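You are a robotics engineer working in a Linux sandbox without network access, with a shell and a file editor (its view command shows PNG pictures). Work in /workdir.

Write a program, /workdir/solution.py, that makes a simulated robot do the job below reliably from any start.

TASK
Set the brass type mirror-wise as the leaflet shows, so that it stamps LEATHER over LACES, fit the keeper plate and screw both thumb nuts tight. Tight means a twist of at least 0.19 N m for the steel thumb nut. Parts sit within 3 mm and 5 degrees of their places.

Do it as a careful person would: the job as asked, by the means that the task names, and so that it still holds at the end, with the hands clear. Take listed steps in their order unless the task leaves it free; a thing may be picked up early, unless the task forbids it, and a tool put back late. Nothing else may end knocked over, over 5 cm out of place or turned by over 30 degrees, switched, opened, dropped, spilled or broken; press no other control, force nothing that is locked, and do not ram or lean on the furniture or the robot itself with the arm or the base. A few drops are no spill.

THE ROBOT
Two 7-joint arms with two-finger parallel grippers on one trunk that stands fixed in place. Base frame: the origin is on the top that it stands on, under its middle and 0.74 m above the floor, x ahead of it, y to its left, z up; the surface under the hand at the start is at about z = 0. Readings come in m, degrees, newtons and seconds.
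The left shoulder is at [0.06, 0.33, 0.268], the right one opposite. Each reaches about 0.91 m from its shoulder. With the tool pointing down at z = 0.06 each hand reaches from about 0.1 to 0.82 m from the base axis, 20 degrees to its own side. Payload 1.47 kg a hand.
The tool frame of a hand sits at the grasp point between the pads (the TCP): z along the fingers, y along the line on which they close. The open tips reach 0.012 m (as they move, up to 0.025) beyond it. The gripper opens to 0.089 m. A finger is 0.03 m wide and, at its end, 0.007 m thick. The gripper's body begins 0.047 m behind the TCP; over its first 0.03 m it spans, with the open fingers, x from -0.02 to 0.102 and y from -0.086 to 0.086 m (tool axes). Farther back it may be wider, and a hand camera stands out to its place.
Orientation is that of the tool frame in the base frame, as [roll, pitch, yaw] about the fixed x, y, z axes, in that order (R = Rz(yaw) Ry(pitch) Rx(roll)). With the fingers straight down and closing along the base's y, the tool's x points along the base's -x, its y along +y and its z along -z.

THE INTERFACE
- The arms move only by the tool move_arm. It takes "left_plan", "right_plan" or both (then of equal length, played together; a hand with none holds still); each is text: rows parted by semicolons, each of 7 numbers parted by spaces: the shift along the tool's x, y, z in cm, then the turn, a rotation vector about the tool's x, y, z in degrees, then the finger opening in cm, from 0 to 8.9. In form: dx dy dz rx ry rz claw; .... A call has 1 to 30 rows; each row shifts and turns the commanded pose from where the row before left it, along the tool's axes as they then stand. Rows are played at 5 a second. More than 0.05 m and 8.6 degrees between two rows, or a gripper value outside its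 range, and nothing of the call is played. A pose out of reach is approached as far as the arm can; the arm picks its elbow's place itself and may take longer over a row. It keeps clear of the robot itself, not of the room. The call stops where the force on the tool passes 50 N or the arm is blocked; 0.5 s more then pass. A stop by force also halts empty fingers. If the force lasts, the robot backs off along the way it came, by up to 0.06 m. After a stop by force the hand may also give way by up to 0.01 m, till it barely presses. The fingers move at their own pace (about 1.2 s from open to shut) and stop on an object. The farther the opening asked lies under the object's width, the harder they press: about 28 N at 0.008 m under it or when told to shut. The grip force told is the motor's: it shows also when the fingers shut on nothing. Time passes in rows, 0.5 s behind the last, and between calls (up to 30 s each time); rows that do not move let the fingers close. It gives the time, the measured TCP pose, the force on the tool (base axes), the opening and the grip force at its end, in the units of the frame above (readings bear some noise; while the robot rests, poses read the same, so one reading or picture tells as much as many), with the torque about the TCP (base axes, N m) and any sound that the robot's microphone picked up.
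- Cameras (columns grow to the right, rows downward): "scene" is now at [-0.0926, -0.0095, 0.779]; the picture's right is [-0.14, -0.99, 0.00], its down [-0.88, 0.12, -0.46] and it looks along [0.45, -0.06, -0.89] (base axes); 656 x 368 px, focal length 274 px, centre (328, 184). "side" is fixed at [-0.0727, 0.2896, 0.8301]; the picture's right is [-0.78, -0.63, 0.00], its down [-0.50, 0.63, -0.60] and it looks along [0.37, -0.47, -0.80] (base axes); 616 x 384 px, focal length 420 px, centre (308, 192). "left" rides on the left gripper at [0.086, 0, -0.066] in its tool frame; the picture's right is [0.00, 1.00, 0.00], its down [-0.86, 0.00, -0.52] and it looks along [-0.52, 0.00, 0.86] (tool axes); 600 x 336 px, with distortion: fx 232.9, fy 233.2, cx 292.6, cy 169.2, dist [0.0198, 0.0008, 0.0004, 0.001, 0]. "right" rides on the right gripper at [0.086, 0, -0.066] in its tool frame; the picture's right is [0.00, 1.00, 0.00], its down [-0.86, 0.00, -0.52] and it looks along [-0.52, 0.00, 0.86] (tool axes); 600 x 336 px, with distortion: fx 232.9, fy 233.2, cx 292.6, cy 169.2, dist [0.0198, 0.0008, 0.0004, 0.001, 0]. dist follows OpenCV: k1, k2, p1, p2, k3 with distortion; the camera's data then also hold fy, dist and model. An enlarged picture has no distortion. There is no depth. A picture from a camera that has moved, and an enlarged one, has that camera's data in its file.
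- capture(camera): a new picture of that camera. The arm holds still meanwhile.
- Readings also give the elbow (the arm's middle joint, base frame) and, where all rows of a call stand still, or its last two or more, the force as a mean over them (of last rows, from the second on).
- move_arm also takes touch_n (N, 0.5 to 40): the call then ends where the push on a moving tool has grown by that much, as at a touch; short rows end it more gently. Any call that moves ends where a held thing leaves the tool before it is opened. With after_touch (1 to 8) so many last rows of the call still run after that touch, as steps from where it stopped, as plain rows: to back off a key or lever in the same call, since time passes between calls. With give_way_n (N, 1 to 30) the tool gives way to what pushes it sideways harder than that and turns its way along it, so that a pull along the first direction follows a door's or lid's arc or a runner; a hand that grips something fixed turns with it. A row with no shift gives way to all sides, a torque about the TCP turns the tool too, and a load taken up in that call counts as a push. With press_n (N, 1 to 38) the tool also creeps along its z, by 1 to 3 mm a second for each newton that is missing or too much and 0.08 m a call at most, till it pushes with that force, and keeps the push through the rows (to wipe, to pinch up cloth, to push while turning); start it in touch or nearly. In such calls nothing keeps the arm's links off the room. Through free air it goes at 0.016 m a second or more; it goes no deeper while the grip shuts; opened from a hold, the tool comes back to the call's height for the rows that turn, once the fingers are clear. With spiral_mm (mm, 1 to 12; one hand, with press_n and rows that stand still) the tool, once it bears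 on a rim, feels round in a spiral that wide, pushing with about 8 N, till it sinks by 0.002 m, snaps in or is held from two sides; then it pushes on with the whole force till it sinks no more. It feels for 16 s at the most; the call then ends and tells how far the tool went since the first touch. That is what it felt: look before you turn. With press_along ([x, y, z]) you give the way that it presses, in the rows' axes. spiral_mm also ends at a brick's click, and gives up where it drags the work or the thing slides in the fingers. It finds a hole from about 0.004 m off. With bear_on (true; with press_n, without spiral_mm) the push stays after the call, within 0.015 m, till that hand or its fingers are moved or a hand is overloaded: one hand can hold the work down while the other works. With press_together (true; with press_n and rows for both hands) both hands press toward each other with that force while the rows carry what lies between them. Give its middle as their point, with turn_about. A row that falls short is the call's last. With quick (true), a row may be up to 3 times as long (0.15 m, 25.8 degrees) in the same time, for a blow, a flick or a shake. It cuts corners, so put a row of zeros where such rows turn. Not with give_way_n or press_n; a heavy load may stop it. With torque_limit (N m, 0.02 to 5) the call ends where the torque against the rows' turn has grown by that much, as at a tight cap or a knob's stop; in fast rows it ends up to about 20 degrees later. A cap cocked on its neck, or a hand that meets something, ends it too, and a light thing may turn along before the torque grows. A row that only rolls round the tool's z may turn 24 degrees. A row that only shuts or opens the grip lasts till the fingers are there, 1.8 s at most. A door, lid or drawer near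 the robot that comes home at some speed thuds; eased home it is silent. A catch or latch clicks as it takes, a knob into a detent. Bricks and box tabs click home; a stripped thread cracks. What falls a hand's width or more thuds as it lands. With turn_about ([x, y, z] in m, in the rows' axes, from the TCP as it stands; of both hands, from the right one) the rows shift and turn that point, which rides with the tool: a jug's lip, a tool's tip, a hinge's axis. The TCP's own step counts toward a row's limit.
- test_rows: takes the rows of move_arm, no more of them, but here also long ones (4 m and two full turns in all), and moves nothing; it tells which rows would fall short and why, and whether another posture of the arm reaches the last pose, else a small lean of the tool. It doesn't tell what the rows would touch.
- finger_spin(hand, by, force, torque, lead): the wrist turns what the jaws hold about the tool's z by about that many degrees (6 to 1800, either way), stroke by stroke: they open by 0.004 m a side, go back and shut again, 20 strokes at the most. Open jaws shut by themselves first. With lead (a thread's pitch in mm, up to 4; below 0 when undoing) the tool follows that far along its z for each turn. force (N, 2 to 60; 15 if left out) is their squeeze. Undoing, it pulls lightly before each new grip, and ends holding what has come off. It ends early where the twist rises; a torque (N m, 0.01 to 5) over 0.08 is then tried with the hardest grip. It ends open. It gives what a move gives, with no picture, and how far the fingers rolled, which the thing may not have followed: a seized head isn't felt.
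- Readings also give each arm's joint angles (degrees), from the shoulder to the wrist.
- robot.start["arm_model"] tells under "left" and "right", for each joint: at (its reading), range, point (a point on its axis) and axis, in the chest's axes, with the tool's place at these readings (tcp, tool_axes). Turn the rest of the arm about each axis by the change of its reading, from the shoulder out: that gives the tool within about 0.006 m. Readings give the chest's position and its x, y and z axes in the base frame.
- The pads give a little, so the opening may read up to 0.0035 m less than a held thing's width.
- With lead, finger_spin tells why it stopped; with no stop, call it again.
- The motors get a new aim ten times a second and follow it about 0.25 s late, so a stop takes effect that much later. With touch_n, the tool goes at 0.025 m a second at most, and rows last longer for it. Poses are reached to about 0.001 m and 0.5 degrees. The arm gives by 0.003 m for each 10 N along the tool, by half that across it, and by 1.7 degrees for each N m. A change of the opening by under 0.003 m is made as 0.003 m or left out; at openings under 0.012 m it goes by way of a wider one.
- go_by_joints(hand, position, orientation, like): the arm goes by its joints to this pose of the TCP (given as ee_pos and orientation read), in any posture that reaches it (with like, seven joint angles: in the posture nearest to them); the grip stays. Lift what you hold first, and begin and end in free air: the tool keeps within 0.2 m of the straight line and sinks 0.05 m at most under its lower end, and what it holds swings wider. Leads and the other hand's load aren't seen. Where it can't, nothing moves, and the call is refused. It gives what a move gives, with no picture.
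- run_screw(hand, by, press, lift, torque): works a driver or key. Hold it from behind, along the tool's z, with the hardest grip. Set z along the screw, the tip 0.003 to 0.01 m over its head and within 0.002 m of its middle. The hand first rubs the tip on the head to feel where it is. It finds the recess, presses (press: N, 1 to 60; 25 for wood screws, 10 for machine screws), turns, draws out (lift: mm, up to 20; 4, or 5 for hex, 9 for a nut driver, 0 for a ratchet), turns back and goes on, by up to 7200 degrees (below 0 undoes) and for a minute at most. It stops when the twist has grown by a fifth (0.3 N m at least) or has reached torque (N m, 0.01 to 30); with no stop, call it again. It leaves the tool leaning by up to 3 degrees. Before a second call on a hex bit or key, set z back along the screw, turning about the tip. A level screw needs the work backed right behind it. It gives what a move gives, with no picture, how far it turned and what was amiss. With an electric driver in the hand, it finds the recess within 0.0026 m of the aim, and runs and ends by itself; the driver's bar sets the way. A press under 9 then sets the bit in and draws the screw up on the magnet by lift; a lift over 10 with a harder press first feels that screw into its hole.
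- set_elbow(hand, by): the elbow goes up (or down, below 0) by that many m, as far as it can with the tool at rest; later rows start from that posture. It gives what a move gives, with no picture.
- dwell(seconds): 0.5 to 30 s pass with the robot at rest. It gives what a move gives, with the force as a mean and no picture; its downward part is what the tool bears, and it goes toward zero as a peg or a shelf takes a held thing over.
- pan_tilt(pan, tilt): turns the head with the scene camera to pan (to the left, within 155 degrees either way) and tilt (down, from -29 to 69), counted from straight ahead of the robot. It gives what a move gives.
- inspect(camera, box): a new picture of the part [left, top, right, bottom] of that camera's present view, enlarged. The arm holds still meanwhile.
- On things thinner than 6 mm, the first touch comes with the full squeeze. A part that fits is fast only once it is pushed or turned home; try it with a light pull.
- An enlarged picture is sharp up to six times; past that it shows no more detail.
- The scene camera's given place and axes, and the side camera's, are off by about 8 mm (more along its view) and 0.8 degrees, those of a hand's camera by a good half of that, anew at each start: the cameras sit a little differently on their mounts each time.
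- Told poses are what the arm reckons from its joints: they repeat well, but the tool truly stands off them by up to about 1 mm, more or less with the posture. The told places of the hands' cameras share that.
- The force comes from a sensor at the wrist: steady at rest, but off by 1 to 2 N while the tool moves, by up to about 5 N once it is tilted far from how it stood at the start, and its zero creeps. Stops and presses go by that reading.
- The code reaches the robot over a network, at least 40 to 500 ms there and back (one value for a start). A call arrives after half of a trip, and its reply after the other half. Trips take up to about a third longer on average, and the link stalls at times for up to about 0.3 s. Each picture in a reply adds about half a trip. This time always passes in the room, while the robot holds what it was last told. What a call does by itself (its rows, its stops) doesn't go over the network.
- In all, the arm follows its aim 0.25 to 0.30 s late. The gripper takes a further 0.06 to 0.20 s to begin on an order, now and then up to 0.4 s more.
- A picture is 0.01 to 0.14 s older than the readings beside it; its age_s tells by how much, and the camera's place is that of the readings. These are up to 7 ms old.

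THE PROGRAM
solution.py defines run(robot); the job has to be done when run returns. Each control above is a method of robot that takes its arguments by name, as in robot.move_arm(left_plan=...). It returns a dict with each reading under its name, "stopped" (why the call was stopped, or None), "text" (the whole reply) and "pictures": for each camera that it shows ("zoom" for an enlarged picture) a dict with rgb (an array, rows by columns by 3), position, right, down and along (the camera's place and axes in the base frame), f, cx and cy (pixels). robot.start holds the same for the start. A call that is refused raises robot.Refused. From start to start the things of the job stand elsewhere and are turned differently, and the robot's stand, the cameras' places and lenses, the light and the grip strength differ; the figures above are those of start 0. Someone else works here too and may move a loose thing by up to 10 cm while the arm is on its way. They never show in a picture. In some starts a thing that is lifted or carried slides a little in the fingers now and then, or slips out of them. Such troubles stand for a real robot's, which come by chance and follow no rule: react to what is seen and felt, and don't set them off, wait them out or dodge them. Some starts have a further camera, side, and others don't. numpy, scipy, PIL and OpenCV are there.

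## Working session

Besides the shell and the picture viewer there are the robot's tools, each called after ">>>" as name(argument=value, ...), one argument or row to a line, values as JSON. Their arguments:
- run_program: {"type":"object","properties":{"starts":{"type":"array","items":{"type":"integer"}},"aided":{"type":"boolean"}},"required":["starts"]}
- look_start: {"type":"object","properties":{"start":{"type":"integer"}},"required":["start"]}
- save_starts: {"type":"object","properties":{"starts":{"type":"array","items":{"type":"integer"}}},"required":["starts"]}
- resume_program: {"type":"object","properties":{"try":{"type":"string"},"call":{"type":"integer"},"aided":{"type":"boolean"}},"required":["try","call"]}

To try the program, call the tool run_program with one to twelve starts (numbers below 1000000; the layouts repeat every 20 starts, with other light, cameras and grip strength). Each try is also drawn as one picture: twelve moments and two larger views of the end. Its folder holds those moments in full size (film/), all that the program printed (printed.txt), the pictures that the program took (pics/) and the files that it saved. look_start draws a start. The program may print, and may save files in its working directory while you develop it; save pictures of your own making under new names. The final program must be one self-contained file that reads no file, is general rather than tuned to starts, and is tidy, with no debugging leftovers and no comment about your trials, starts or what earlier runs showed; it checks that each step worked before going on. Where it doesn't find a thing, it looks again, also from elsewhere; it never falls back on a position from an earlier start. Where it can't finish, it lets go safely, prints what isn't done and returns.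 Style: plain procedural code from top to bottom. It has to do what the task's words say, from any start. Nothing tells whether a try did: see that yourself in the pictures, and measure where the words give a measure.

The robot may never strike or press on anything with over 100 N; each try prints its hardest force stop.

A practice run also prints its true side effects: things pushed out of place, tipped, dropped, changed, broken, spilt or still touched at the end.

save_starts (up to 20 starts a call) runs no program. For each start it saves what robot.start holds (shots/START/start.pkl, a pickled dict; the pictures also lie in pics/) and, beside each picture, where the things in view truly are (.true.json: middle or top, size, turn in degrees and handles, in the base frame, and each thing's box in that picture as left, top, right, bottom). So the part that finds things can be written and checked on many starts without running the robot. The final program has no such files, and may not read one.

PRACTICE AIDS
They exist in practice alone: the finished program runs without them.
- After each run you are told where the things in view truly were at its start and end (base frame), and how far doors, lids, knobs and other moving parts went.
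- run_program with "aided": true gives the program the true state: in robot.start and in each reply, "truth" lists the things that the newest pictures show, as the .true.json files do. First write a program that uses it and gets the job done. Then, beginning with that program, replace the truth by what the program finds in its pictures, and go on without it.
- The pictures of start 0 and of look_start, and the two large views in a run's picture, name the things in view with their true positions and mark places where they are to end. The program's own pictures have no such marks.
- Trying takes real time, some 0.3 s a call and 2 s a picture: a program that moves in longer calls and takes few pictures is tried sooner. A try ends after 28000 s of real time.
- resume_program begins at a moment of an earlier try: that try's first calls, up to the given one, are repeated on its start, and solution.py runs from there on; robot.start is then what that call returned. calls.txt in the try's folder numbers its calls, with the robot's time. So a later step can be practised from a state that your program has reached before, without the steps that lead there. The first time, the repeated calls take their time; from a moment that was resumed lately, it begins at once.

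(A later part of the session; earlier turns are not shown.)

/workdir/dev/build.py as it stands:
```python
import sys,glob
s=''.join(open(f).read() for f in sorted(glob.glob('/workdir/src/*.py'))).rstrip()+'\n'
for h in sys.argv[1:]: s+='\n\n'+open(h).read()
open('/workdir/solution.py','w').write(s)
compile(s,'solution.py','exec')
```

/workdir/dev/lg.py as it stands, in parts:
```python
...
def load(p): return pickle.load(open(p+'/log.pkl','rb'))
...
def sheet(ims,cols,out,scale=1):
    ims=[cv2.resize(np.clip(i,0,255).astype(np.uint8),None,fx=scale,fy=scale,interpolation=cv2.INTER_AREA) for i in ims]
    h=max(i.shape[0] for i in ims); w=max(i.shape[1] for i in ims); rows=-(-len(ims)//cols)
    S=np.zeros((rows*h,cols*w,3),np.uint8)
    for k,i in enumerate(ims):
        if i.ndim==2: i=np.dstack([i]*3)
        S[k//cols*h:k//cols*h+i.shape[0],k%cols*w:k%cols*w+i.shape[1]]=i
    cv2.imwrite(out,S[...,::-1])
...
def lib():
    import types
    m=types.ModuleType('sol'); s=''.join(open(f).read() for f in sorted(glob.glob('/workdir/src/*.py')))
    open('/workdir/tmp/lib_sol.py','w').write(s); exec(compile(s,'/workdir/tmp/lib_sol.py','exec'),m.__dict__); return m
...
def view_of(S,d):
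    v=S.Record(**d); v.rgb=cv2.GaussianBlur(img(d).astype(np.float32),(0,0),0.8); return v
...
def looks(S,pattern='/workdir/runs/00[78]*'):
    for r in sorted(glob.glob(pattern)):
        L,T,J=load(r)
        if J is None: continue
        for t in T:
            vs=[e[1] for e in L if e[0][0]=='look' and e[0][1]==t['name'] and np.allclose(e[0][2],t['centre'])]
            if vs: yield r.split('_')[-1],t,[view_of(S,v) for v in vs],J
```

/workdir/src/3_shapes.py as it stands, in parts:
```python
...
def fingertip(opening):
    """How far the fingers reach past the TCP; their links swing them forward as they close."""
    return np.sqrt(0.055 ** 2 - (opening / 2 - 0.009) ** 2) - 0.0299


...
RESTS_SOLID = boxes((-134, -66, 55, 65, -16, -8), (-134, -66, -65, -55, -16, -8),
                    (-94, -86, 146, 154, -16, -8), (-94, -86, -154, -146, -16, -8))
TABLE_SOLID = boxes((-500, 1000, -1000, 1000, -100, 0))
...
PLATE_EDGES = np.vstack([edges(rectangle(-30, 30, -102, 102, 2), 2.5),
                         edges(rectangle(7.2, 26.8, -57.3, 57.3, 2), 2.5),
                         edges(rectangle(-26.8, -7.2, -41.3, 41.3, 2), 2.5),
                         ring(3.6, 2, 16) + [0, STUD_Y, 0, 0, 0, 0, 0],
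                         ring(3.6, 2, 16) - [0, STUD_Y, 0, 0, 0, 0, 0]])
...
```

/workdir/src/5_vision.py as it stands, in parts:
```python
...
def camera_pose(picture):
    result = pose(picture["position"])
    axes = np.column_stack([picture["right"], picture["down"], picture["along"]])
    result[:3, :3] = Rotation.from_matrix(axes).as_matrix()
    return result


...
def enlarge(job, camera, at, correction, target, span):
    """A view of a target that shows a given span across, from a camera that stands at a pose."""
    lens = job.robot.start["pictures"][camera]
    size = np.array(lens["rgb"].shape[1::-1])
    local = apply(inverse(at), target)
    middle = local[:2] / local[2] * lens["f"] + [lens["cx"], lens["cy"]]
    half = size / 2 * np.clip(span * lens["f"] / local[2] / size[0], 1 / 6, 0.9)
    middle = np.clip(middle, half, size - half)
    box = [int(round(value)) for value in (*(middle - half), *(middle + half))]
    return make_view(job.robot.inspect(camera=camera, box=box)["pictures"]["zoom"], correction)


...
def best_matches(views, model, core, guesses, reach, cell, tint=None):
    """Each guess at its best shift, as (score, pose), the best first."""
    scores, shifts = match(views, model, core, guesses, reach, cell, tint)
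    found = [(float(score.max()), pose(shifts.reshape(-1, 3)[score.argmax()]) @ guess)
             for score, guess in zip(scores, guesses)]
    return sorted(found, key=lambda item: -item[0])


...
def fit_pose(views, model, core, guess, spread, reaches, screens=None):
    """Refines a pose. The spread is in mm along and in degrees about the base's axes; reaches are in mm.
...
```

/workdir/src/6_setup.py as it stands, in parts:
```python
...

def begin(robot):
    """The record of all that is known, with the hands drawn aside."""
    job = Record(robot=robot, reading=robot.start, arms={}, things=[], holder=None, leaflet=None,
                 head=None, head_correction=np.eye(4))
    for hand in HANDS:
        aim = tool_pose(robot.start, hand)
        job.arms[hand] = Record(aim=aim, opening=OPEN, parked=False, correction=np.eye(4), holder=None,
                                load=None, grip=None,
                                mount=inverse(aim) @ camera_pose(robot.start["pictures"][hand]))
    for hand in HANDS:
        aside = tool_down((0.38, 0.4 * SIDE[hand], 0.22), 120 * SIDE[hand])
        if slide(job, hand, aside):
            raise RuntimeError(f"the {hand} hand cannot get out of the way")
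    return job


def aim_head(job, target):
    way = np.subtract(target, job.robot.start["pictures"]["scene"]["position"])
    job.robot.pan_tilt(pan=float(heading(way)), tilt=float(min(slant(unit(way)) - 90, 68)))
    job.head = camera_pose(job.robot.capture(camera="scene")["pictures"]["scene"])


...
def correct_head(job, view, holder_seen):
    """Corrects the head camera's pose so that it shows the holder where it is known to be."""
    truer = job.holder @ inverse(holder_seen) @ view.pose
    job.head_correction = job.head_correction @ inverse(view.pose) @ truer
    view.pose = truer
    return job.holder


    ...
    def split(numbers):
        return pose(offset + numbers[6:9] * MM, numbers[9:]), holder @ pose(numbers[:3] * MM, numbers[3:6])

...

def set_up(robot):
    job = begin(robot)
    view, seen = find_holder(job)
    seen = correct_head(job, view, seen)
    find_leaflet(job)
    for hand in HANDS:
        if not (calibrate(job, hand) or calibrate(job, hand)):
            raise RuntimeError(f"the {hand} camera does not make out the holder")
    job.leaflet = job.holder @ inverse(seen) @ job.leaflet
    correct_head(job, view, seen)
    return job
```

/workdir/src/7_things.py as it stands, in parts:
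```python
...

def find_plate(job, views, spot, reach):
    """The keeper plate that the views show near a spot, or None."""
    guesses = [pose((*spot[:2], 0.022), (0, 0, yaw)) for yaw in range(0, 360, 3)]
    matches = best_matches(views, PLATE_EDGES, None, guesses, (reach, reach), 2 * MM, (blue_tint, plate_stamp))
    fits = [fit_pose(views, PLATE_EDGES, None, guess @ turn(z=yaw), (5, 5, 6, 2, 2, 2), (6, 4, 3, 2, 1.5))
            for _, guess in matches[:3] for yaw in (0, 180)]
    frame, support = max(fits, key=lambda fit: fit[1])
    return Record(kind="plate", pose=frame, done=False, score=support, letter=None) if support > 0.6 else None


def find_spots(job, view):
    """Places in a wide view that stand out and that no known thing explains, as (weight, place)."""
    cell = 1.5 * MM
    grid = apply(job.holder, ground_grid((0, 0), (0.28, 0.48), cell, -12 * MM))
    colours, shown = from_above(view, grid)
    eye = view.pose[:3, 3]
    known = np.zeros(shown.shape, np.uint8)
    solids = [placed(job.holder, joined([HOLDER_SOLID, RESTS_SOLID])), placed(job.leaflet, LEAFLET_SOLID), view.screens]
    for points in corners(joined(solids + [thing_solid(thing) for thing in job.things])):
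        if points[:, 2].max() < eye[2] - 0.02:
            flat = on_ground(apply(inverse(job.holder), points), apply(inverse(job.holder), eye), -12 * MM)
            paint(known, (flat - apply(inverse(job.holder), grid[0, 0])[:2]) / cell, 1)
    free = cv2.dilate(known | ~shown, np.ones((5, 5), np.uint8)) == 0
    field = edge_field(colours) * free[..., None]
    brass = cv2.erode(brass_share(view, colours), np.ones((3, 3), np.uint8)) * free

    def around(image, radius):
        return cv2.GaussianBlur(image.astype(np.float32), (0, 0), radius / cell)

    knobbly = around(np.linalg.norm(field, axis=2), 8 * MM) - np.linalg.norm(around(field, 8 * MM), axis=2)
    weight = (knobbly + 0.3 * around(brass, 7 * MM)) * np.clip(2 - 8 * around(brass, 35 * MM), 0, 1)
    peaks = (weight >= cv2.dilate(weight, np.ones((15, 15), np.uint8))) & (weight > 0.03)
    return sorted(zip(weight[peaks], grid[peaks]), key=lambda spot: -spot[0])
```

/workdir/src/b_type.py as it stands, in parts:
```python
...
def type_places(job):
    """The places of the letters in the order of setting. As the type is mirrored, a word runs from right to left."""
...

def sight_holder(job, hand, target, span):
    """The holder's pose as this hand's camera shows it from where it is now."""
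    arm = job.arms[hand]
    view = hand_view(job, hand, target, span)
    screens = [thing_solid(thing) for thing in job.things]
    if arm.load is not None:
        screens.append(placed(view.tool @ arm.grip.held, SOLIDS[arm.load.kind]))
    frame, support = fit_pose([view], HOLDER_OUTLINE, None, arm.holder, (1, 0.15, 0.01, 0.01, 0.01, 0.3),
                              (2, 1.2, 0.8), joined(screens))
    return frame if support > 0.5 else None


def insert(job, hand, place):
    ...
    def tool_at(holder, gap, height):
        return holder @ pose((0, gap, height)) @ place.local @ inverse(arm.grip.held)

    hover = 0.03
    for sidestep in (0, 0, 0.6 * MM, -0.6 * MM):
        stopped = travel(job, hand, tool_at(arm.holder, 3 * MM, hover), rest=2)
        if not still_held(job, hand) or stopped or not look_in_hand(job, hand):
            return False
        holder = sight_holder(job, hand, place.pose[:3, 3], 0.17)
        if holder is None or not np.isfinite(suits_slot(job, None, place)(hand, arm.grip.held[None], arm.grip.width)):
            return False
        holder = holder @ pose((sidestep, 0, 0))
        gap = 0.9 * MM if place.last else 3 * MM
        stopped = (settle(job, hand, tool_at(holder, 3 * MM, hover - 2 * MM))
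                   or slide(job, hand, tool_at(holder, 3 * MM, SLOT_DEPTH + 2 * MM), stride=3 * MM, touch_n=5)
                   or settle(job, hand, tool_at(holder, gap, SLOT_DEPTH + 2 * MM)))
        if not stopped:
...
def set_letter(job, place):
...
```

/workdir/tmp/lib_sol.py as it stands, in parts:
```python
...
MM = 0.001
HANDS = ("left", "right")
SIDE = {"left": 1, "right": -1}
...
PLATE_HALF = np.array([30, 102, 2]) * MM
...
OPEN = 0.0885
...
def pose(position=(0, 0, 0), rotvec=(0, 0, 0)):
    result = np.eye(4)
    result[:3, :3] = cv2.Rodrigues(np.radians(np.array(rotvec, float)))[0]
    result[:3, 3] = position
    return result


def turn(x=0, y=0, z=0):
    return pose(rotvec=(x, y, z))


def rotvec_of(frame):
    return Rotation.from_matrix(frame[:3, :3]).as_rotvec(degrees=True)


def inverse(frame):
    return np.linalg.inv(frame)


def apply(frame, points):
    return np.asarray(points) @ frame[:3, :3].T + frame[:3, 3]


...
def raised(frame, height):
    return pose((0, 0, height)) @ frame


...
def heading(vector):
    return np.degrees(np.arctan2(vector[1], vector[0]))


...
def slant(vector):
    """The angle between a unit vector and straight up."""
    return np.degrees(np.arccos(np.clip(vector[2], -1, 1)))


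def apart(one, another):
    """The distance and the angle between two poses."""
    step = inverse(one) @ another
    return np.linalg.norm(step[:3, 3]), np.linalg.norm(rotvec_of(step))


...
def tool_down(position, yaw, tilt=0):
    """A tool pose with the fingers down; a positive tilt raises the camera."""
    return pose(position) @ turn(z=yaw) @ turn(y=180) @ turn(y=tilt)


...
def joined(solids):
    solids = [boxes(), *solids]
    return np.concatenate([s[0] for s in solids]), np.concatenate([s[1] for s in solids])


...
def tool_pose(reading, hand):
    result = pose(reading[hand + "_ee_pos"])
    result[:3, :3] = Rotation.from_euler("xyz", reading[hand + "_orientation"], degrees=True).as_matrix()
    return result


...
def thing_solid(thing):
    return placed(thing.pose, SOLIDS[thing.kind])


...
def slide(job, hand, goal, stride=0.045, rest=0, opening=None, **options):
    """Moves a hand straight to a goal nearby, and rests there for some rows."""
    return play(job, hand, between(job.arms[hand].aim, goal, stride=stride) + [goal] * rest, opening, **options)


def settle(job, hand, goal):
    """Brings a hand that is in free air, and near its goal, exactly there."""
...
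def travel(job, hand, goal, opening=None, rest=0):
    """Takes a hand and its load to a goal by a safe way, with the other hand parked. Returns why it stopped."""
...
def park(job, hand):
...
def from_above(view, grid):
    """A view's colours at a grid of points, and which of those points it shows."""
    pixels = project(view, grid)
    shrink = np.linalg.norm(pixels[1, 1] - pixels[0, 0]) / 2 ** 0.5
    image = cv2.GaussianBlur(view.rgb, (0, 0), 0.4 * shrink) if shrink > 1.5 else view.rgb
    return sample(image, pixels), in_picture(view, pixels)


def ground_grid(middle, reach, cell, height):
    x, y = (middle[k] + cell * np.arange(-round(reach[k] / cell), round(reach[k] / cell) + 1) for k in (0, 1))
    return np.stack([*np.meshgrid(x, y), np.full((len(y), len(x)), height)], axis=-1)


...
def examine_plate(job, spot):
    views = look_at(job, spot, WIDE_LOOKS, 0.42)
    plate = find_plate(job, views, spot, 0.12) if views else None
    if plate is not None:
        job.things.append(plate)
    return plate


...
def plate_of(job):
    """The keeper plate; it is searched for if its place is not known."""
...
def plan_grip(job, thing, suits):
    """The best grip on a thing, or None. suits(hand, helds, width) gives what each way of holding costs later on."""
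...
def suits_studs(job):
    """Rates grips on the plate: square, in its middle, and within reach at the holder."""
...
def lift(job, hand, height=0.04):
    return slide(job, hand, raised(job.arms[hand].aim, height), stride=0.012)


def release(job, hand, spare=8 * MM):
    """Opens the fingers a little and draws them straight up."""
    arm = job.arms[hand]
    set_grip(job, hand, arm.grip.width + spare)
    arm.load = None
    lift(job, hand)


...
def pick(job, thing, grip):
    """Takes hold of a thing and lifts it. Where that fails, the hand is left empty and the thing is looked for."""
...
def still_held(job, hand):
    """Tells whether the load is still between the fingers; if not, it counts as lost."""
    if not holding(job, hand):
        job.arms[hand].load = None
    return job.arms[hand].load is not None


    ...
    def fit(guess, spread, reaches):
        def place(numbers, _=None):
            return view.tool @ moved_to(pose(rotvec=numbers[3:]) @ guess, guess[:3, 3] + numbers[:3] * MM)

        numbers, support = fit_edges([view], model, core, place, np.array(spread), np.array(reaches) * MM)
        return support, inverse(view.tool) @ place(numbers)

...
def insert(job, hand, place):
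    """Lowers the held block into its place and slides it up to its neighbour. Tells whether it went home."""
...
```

```bash
cd /workdir && cat > tmp/t6.py <<'E'
import sys; sys.path.insert(0,'/workdir/dev')
from lg import *
S=lib(); MM=1e-3; ims=[]
for r in ('007_start2','008_start55','008_start58','008_start43'):
    L,T,J=load('/workdir/runs/'+r)
    tiles=[view_of(S,e[1]) for e in L if e[0]=='tile']
    for v,y in zip(tiles,(-.15,.15)):
        g=S.apply(J['holder'],S.ground_grid((-.09,y),(.03,.03),0.0004,-0.016)); im=S.from_above(v,g)[0].copy(); im[75,:]=im[:,75]=(255,0,0); ims.append(im)
for r,t,vs,J in looks(S,'/workdir/runs/008_start55'):
    if t['name']=='letter t block':
        for v in vs: ims.append(cv2.resize(v.rgb[:,132:468],(151,151)))
sheet(ims,6,'/workdir/tmp/a.png',1.5)
E
python3 tmp/t6.py
```

```text
(no output)
```

View /workdir/tmp/a.png

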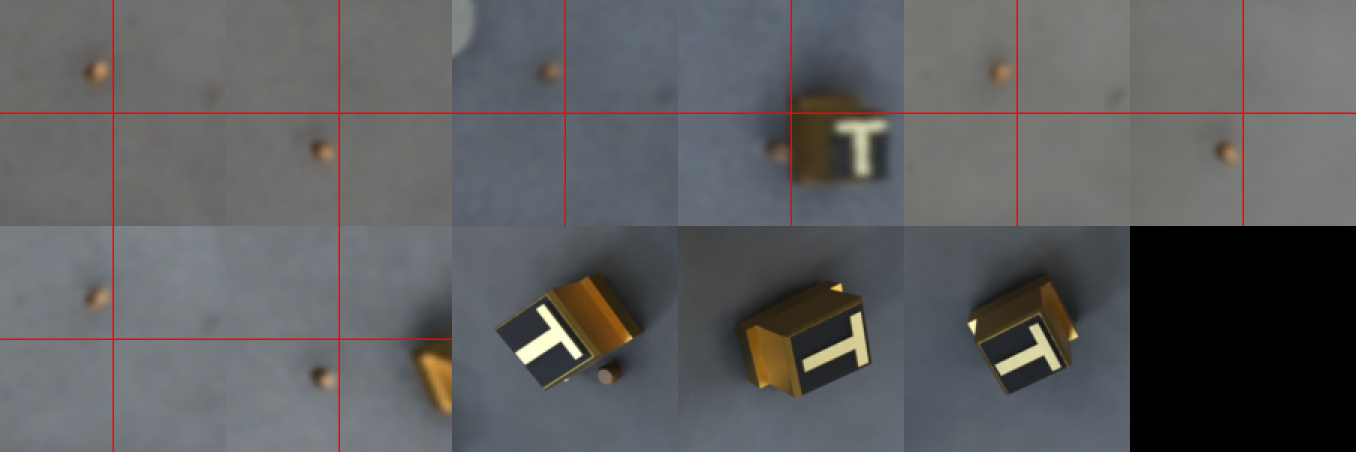

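```bash
cd /workdir && python3 - <<'E'
s=open('/workdir/src/3_shapes.py').read()
s=s.replace("(-94, -86, 146, 154, -16, -8), (-94, -86, -154, -146, -16, -8))","(-97.5, -92.5, 157.5, 162.5, -16, -11), (-97.5, -92.5, -162.5, -157.5, -16, -11))")
open('/workdir/src/3_shapes.py','w').write(s)
s=open('/workdir/src/6_setup.py').read()
a=s.index("def begin"); b=s.index("def aim_head")
s=s[:a]+'''def new_job(robot):
    """The record of all that is known."""
    job = Record(robot=robot, reading=robot.start, arms={}, things=[], holder=None, leaflet=None,
                 head=None, head_correction=np.eye(4))
    for hand in HANDS:
        aim = tool_pose(robot.start, hand)
        job.arms[hand] = Record(aim=aim, opening=OPEN, parked=False, load=None, grip=None, holder=None,
                                mount=inverse(aim) @ camera_pose(robot.start["pictures"][hand]), correction=np.eye(4))
    return job


'''+s[b:]
s=s.replace('''def set_up(robot):
    job = begin(robot)
''','''def set_up(job):
    for hand in HANDS:
        if slide(job, hand, tool_down((0.38, 0.4 * SIDE[hand], 0.22), 120 * SIDE[hand])):
            raise RuntimeError(f"the {hand} hand cannot get out of the way")
''').replace('''    correct_head(job, view, seen)
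    return job
''','''    correct_head(job, view, seen)
''')
open('/workdir/src/6_setup.py','w').write(s)
s=open('/workdir/src/b_type.py').read()
s=s.replace("def sight_holder(job, hand, target, span):","def sight_holder(job, hand, target, span, lengthwise=1.0):").replace("(1, 0.15, 0.01, 0.01, 0.01, 0.3)","(1, lengthwise, 0.01, 0.01, 0.01, 0.3)").replace("place.pose[:3, 3], 0.17)","place.pose[:3, 3], 0.17, 0.05)")
open('/workdir/src/b_type.py','w').write(s)
s=open('/workdir/src/5_vision.py').read()
s=s.replace("1 / 6, 0.9)","1 / 6, 0.98)")
open('/workdir/src/5_vision.py','w').write(s)
E
cat > src/c_plate.py <<'E'
# ---------------------------------------------------------------- the keeper plate

PLATE_SEAT = pose((0, 0, PLATE_HALF[2]))


def lower_plate(job, hand):
    """Lowers the held plate over the type and the studs. Tells whether it got down to the holder."""
    arm = job.arms[hand]

    def tool_at(holder, x=0, y=0, z=0):
        return holder @ pose((x, y, z)) @ PLATE_SEAT @ inverse(arm.grip.held)

    for nudge in ((0, 0), (0, 0), (0, 0.8), (0, -0.8), (0.7, 0), (-0.7, 0)):
        camera_side = np.sign(arm.grip.held[0, 1])
        stopped = travel(job, hand, tool_at(arm.holder, -0.05, 0.035 * camera_side, 0.035), rest=2)
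        if not still_held(job, hand) or stopped or not look_in_hand(job, hand):
            return False
        holder = sight_holder(job, hand, job.holder[:3, 3], 0.35)
        reach = fingertip(arm.grip.width) - arm.grip.held[2, 3] - PLATE_HALF[2]
        if holder is None or slant(arm.grip.held[:3, 2] * -1) > 8:
            return False
        holder = holder @ pose((*np.multiply(nudge, MM), 0))
        if not (slide(job, hand, tool_at(holder, z=0.03), stride=0.015, rest=1)
                or settle(job, hand, tool_at(holder, z=0.02))):
            slide(job, hand, tool_at(holder, z=max(reach, 0) - 2 * MM), stride=MM, touch_n=7)
            if arm.aim[2, 3] - tool_at(holder)[2, 3] < max(reach, 0) + 2.5 * MM and still_held(job, hand):
                return True
        lift(job, hand, 0.02)
        if not still_held(job, hand):
            return False
    return False


def put_plate_back(job, hand):
    """Lays the held plate down where it was taken from."""
    arm = job.arms[hand]
    plate = arm.load
    tool = plate.pose @ inverse(arm.grip.held)
    if not travel(job, hand, raised(tool, 0.025)):
        slide(job, hand, raised(tool, -3 * MM), stride=1.5 * MM, touch_n=5)
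    release(job, hand)


def plate_seated(job, plate):
    seat = job.holder @ PLATE_SEAT
    distance, angle = apart(plate.pose, seat)
    return distance < 2 * MM and angle < 1.5


def fit_plate(job):
    for _ in range(8):
        plate = plate_of(job)
        if plate_seated(job, plate):
            plate.done, plate.pose = True, job.holder @ PLATE_SEAT
            return
        grip = plan_grip(job, plate, suits_studs(job))
        if grip is None:
            clear_round(job, plate)
        elif pick(job, plate, grip):
            if lower_plate(job, grip.hand):
                release(job, grip.hand)
                examine_plate(job, job.holder[:3, 3])
            elif still_held(job, grip.hand):
                put_plate_back(job, grip.hand)
    raise RuntimeError("the keeper plate does not go on")


E
cat > src/e_run.py <<'E'
# ---------------------------------------------------------------- the job

def run(robot):
    job = new_job(robot)
    set_up(job)
    for place in type_places(job):
        set_letter(job, place)
    fit_plate(job)
    for hand in HANDS:
        if not job.arms[hand].parked:
            park(job, hand)
E
python3 - <<'E'
s=open('/workdir/src/7_things.py').read()
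a=s.index("def find_plate"); b=s.index("def find_spots")
s=s[:a]+'''def find_plate(job, views, spot, reach):
    """The keeper plate that the views show near a spot, or None."""
    fits = []
    for height in (0.022, 0.04):
        guesses = [pose((*spot[:2], height), (0, 0, yaw)) for yaw in range(0, 360, 3)]
        matches = best_matches(views, PLATE_EDGES, None, guesses, (reach, reach), 2 * MM, (blue_tint, plate_stamp))
        fits += [fit_pose(views, PLATE_EDGES, None, guess @ turn(z=yaw), (5, 5, 8, 4, 4, 2), (6, 4, 3, 2, 1.5),
                          joined([thing_solid(thing) for thing in job.things]))
                 for _, guess in matches[:2] for yaw in (0, 180)]
    frame, support = max(fits, key=lambda fit: fit[1])
    return Record(kind="plate", pose=frame, done=False, score=support, letter=None) if support > 0.6 else None


'''+s[b:]
open('/workdir/src/7_things.py','w').write(s)
E
cat > dev/hook_log.py <<'E'
import pickle, time, sys, traceback
np.set_printoptions(precision=1,suppress=True,linewidth=200)
LOG=[]; TXT=open('log.txt','w'); G={'depth':0,'calls':0}
def say(*a):
    j=G.get('job'); TXT.write('%6.1f c%-4d'%(j.reading['t'] if j else 0,G['calls'])+'  '*G['depth']+' '.join(str(x) for x in a)+'\n'); TXT.flush()
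def P(f): return '%s %s'%(f[:3,3]*1000,rotvec_of(f))
def TH(t): return 'None' if t is None else '%s %s %s tilt%.0f yaw%.1f s%.2f'%(t.kind,t.letter,t.pose[:3,3]*1000,slant(t.pose[:3,2]),heading(t.pose[:3,0]),getattr(t,'score',0))
_mv=make_view
def make_view(picture,correction):
    v=_mv(picture,correction); v.png=cv2.imencode('.jpg',picture['rgb'],[1,95])[1]; v.call=G['calls']; G.setdefault('views',[]).append(v); return v
def wrapf(name,before=None,after=None):
    f=globals()[name]
    def g(*a,**k):
        if before: say(name,before(*a,**k)); G['depth']+=1
        try: r=f(*a,**k)
        finally:
            if before: G['depth']-=1
        if after:
            s=after(r,*a,**k)
            if s is not None: say('=',name,s)
        return r
    globals()[name]=g
def keepviews(tag,views,extra):
    LOG.append((tag,G['calls'],[{k:x for k,x in vars(v).items() if k!='rgb'} for v in views],extra))
def snap(j): return pickle.loads(pickle.dumps(Record(**{k:x for k,x in vars(j).items() if k not in('robot','reading')})))
_play=play
def play(job,hand,poses,opening=None,**o):
    r=_play(job,hand,poses,opening,**o); R=job.reading
    G['elbow']=min(G.get('elbow',0),R['right_elbow'][1]-(job.holder[1,3] if job.holder is not None else 0))
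    if r or o: say('  move',hand,o,'err',(np.array(R[hand+'_ee_pos'])-poses[-1][:3,3])*1000,'F',np.array(R[hand+'_contact_force']),'w%.1f'%(R[hand+'_grip_width']*1000),(r or '')[:90].replace('the force on the tool changed by as much as was asked; the commanded','TOUCH'))
    for line in R['text'].split('\n'):
        if 'sound' in line or 'heard' in line or 'thud' in line: say('  SOUND',line[:150])
    return r
wrapf('travel',after=lambda r,*a,**k: r if r=='no safe way' else None)
wrapf('set_letter',lambda j,p:p.name)
wrapf('rearrange',lambda j,t:TH(t))
wrapf('put_down',lambda j,h:h)
wrapf('overviews',lambda j,b:b)
wrapf('examine',after=lambda r,j,s,*a:'%s -> %s'%(s[:2]*1000,TH(r)))
wrapf('examine_plate',after=lambda r,j,s,*a:TH(r))
wrapf('look_at',after=lambda r,j,s,*a:keepviews('look',r,(s,snap(j))))
wrapf('pick',lambda j,t,g:'%s | %s w%.0f open%.0f tilt%.0f cost%.1f held %s'%(TH(t),g.hand,g.width*1000,g.opening*1000,slant(-g.tool[:3,2]),g.cost,g.held[:3,3]*1000),lambda r,j,t,g:'%s w%.1f'%(r,j.reading[g.hand+'_grip_width']*1000))
_lih=look_in_hand
def look_in_hand(job,hand):
    a=job.arms[hand]; h0=a.grip.held; s=snap(job); r=_lih(job,hand); keepviews('inhand',G['views'][-1:],(hand,s,a.grip.held))
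    say('in hand',r,'shift',(a.grip.held[:3,3]-h0[:3,3])*1000,'rot',rotvec_of(a.grip.held@inverse(h0)),'sup %.2f'%G['sup']); return r
_fe=fit_edges
def fit_edges(*a,**k):
    r=_fe(*a,**k); G['sup']=r[1]; return r
_hv=hand_view
def hand_view(job,hand,target,span):
    v=_hv(job,hand,target,span)
    who=sys._getframe(1).f_code.co_name
    if who in('pick','check_block','sight_holder'): keepviews(who,[v],(hand,target,snap(job)))
    return v
wrapf('sight_holder',after=lambda r,j,h,*a:'None' if r is None else P(inverse(j.arms[h].holder)@r)+' sup %.2f'%G['sup'])
wrapf('insert',lambda j,h,p:h,lambda r,*a:r)
wrapf('lower_plate',lambda j,h:h,lambda r,*a:r)
_si=sits_in
def sits_in(job,block,place):
    r=_si(job,block,place)
    if sys._getframe(1).f_lineno!=G.get('skip'): say('sits',r,block.letter,P(inverse(place.pose)@block.pose))
    return r
_nj=new_job
class Counter:
    def __init__(s,r): s.r=r; s.start=r.start; s.Refused=r.Refused
    def __getattr__(s,n):
        f=getattr(s.r,n)
        def g(**k):
            G['calls']+=1; return f(**k)
        return g
def new_job(robot):
    G['job']=_nj(robot); return G['job']
_run=run
def run(robot):
    t0=time.process_time()
    try: _run(Counter(robot))
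    except Exception:
        say(traceback.format_exc()); print(traceback.format_exc()[-500:])
    finally:
        say('end cpu %.0f elbow %.2f'%(time.process_time()-t0,G.get('elbow',0)))
        pickle.dump((LOG,snap(G['job'])),open('log.pkl','wb'))
E
python3 dev/build.py dev/hook_log.py
```

```text
(no output)
```

>>> run_program(
  starts=[0],
  aided=true,
)

```text
start 0: the program ran to its end; ended at 282 s after 141 calls; force stops 0; side effects: none; picture: runs/010_start0/film.png
truly, at the start (base frame, m): type holder middle [0.339, -0.035, 0.029], turned -90.0 degrees; letter l block middle [0.475, -0.017, 0.011], turned -85.0 degrees; letter e block middle [0.354, 0.164, 0.026], turned 150.0 degrees; letter a block middle [0.263, -0.234, 0.026], turned 61.0 degrees; letter t block middle [0.214, 0.131, 0.026], turned -136.0 degrees; letter h block middle [0.456, -0.093, 0.012], turned -15.0 degrees; letter e block middle [0.459, 0.088, 0.012], turned -25.0 degrees; letter r block middle [0.357, -0.196, 0.026], turned 64.0 degrees; letter l block middle [0.215, 0.247, 0.026], turned 60.0 degrees; letter a block middle [0.328, -0.241, 0.026], turned -13.0 degrees; letter c block middle [0.46, 0.151, 0.012], turned 28.0 degrees; letter e block middle [0.304, -0.286, 0.026], turned -170.0 degrees; letter s block middle [0.443, 0.046, 0.026], turned 72.0 degrees; blue keeper plate middle [0.2, -0.035, 0.024], turned -90.0 degrees; steel thumb nut middle [0.266, 0.224, 0.019], turned -47.0 degrees; steel thumb nut middle [0.361, -0.305, 0.019], turned -8.0 degrees
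truly, at the end (base frame, m): type holder middle [0.339, -0.035, 0.029], turned -90.0 degrees; letter l block middle [0.475, -0.017, 0.011], turned -85.0 degrees; letter e block middle [0.354, 0.164, 0.026], turned 150.0 degrees; letter a block middle [0.263, -0.234, 0.026], turned 61.0 degrees; letter t block middle [0.214, 0.131, 0.026], turned -136.0 degrees; letter h block middle [0.456, -0.093, 0.012], turned -15.0 degrees; letter e block middle [0.459, 0.088, 0.012], turned -25.0 degrees; letter r block middle [0.357, -0.196, 0.026], turned 64.0 degrees; letter l block middle [0.215, 0.247, 0.026], turned 60.0 degrees; letter a block middle [0.328, -0.241, 0.026], turned -13.0 degrees; letter c block middle [0.46, 0.151, 0.012], turned 28.0 degrees; letter e block middle [0.304, -0.286, 0.026], turned -170.0 degrees; letter s block middle [0.443, 0.046, 0.026], turned 72.0 degrees; blue keeper plate middle [0.2, -0.035, 0.024], turned -90.0 degrees; steel thumb nut middle [0.266, 0.224, 0.019], turned -47.0 degrees; steel thumb nut middle [0.361, -0.305, 0.019], turned -8.0 degrees
Traceback (most recent call last):
  File "solution.py", line 1633, in run
    try: _run(Counter(robot))
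         ~~~~^^^^^^^^^^^^^^^^
  File "solution.py", line 1550, in run
    set_letter(job, place)
    ~~~~~~~~~~^^^^^^^^^^^^
  File "solution.py", line 1571, in g
    try: r=f(*a,**k)
           ~^^^^^^^^
  File "solution.py", line 1474, in set_letter
    raise RuntimeError(f"{place.name} does not go into its place")
RuntimeError: letter 1 of LEATHER does not go into its place
```

```bash
cd /workdir && cat runs/010_start0/log.txt | head -120 && wc -l src/*.py
```

```text
  62.0 c25  set_letter letter 1 of LEATHER
  62.0 c25    overviews False
  79.1 c32    = examine_plate plate None [199.  -34.6  23.3] tilt1 yaw-0.3 s0.96
  79.1 c32    overviews False
  95.8 c41    = examine [ 362.  -306.6] -> nut None [ 360.3 -305.7   19. ] tilt0 yaw-31.0 s0.91
 105.6 c47    = examine [ 302.  -282.8] -> block E [ 303.4 -287.1   26.2] tilt0 yaw-169.9 s1.34
 119.6 c54    = examine [ 327.4 -251.2] -> block A [ 327.3 -240.8   26.2] tilt0 yaw-12.8 s1.15
 131.0 c60    = examine [ 261.3 -233.3] -> block A [ 262.5 -233.5   26.2] tilt0 yaw60.3 s1.16
 139.5 c66    = examine [ 354.3 -195.6] -> block R [ 356.6 -195.7   26.2] tilt0 yaw64.0 s1.15
 148.7 c72    = examine [454.5 -87.4] -> block H [454.8 -92.4  12.2] tilt0 yaw-15.1 s1.05
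 158.6 c78    = examine [470.9 -19.9] -> block None [474.5 -16.6  10.5] tilt101 yaw94.5 s1.20
 166.7 c84    = examine [437.7  43. ] -> block S [442.2  46.3  26.2] tilt0 yaw71.9 s1.16
 175.4 c90    = examine [454.2  80.6] -> block E [458.1  88.4  12.2] tilt0 yaw-25.1 s1.14
 191.9 c97    = examine [214.  134.1] -> block T [214.1 130.2  26.2] tilt0 yaw-136.3 s1.13
 201.3 c103   = examine [454.  152.6] -> block C [460.1 150.1  12.2] tilt0 yaw27.9 s1.15
 211.3 c109   = examine [349.  159.8] -> block E [354.1 163.3  26.2] tilt0 yaw149.5 s1.15
 220.3 c115   = examine [266.4 224.2] -> nut None [266.4 223.2  19. ] tilt0 yaw100.3 s0.92
 231.7 c121   = examine [209.3 246.5] -> block L [215.2 246.7  26.2] tilt0 yaw59.7 s1.16
 231.7 c121   pick block L [215.2 246.7  26.2] tilt0 yaw59.7 s1.16 | right w18 open27 tilt0 cost0.6 held [ 0.   0.  24.1]
 231.7 c121     = travel no safe way
 236.9 c122   = pick False w88.8
 236.9 c122   pick block L [215.2 246.7  26.2] tilt0 yaw59.7 s1.16 | right w18 open27 tilt0 cost0.6 held [ 0.   0.  24.1]
 236.9 c122     = travel no safe way
 239.7 c123   = pick False w88.8
 239.7 c123   pick block L [215.2 246.7  26.2] tilt0 yaw59.7 s1.16 | right w18 open27 tilt0 cost0.6 held [ 0.   0.  24.1]
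 239.7 c123     = travel no safe way
 242.1 c124   = pick False w88.8
 242.1 c124   pick block L [215.2 246.7  26.2] tilt0 yaw59.7 s1.16 | right w18 open27 tilt0 cost0.6 held [ 0.   0.  24.1]
 242.1 c124     = travel no safe way
 244.8 c125   = pick False w88.8
 244.8 c125   pick block L [215.2 246.7  26.2] tilt0 yaw59.7 s1.16 | right w18 open27 tilt0 cost0.6 held [ 0.   0.  24.1]
 244.8 c125     = travel no safe way
 247.4 c126   = pick False w88.8
 247.4 c126   pick block L [215.2 246.7  26.2] tilt0 yaw59.7 s1.16 | right w18 open27 tilt0 cost0.6 held [ 0.   0.  24.1]
 247.4 c126     = travel no safe way
 250.2 c127   = pick False w88.8
 250.2 c127   pick block L [215.2 246.7  26.2] tilt0 yaw59.7 s1.16 | right w18 open27 tilt0 cost0.6 held [ 0.   0.  24.1]
 250.2 c127     = travel no safe way
 252.9 c128   = pick False w88.8
 252.9 c128   pick block L [215.2 246.7  26.2] tilt0 yaw59.7 s1.16 | right w18 open27 tilt0 cost0.6 held [ 0.   0.  24.1]
 252.9 c128     = travel no safe way
 255.6 c129   = pick False w88.8
 255.6 c129   pick block L [215.2 246.7  26.2] tilt0 yaw59.7 s1.16 | right w18 open27 tilt0 cost0.6 held [ 0.   0.  24.1]
 255.6 c129     = travel no safe way
 258.4 c130   = pick False w88.8
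 258.4 c130   pick block L [215.2 246.7  26.2] tilt0 yaw59.7 s1.16 | right w18 open27 tilt0 cost0.6 held [ 0.   0.  24.1]
 258.4 c130     = travel no safe way
 260.9 c131   = pick False w88.8
 260.9 c131   pick block L [215.2 246.7  26.2] tilt0 yaw59.7 s1.16 | right w18 open27 tilt0 cost0.6 held [ 0.   0.  24.1]
 260.9 c131     = travel no safe way
 263.5 c132   = pick False w88.8
 263.5 c132   pick block L [215.2 246.7  26.2] tilt0 yaw59.7 s1.16 | right w18 open27 tilt0 cost0.6 held [ 0.   0.  24.1]
 263.5 c132     = travel no safe way
 266.4 c133       move right {} err [ -0.3  -1.1 -11.3] F [ 0.2 -0.4 -0.3] w88.8 out of reach
 266.4 c133   = pick False w88.8
 266.4 c133   pick block L [215.2 246.7  26.2] tilt0 yaw59.7 s1.16 | right w18 open27 tilt0 cost0.6 held [ 0.   0.  24.1]
 266.4 c133     = travel no safe way
 268.6 c134       move right {} err [ -0.7   0.  -40.2] F [ 0.1 -0.5 -0.3] w88.8 out of reach
 268.6 c134   = pick False w88.8
 268.6 c134   pick block L [215.2 246.7  26.2] tilt0 yaw59.7 s1.16 | right w18 open27 tilt0 cost0.6 held [ 0.   0.  24.1]
 268.6 c134     = travel no safe way
 270.7 c135       move right {} err [ -0.1   0.1 -40. ] F [ 0.2 -0.6 -0.2] w88.8 out of reach
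 270.7 c135   = pick False w88.8
 270.7 c135   pick block L [215.2 246.7  26.2] tilt0 yaw59.7 s1.16 | right w18 open27 tilt0 cost0.6 held [ 0.   0.  24.1]
 270.7 c135     = travel no safe way
 273.0 c136       move right {} err [  0.   0. -40.] F [ 0.4 -0.4 -0.1] w88.8 out of reach
 273.0 c136   = pick False w88.8
 273.0 c136   pick block L [215.2 246.7  26.2] tilt0 yaw59.7 s1.16 | right w18 open27 tilt0 cost0.6 held [ 0.   0.  24.1]
 273.0 c136     = travel no safe way
 274.8 c137       move right {} err [  0.   -1.2 -39.8] F [ 0.1 -0.4  0. ] w88.8 out of reach
 274.8 c137   = pick False w88.8
 274.8 c137   pick block L [215.2 246.7  26.2] tilt0 yaw59.7 s1.16 | right w18 open27 tilt0 cost0.6 held [ 0.   0.  24.1]
 274.8 c137     = travel no safe way
 276.4 c138       move right {} err [ -0.9  -0.8 -40.3] F [ 0.3 -0.4  0.1] w88.8 out of reach
 276.4 c138   = pick False w88.8
 276.4 c138   pick block L [215.2 246.7  26.2] tilt0 yaw59.7 s1.16 | right w18 open27 tilt0 cost0.6 held [ 0.   0.  24.1]
 276.4 c138     = travel no safe way
 278.4 c139       move right {} err [  0.   -0.1 -40.1] F [ 0.1 -0.3  0. ] w88.8 out of reach
 278.4 c139   = pick False w88.8
 278.4 c139   pick block L [215.2 246.7  26.2] tilt0 yaw59.7 s1.16 | right w18 open27 tilt0 cost0.6 held [ 0.   0.  24.1]
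 278.4 c139     = travel no safe way
 280.1 c140       move right {} err [ -0.1  -1.  -40. ] F [ 0.1 -0.4  0.1] w88.8 out of reach
 280.1 c140   = pick False w88.8
 280.1 c140   pick block L [215.2 246.7  26.2] tilt0 yaw59.7 s1.16 | right w18 open27 tilt0 cost0.6 held [ 0.   0.  24.1]
 280.1 c140     = travel no safe way
 282.0 c141       move right {} err [ -0.1   0.  -40. ] F [ 0.2 -0.5 -0.1] w88.8 out of reach
 282.0 c141   = pick False w88.8
 282.0 c141 Traceback (most recent call last):
  File "solution.py", line 1633, in run
    try: _run(Counter(robot))
         ~~~~^^^^^^^^^^^^^^^^
  File "solution.py", line 1550, in run
    set_letter(job, place)
    ~~~~~~~~~~^^^^^^^^^^^^
  File "solution.py", line 1571, in g
    try: r=f(*a,**k)
           ~^^^^^^^^
  File "solution.py", line 1474, in set_letter
    raise RuntimeError(f"{place.name} does not go into its place")
RuntimeError: letter 1 of LEATHER does not go into its place

 282.0 c141 end cpu 70 elbow -0.53
   33 src/1_head.py
  127 src/2_geom.py
  118 src/3_shapes.py
  172 src/4_motion.py
  208 src/5_vision.py
  112 src/6_setup.py
  209 src/7_things.py
  106 src/8_stock.py
  144 src/9_grips.py
  135 src/a_handle.py
  112 src/b_type.py
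   67 src/c_plate.py
   11 src/e_run.py
 1554 total
```

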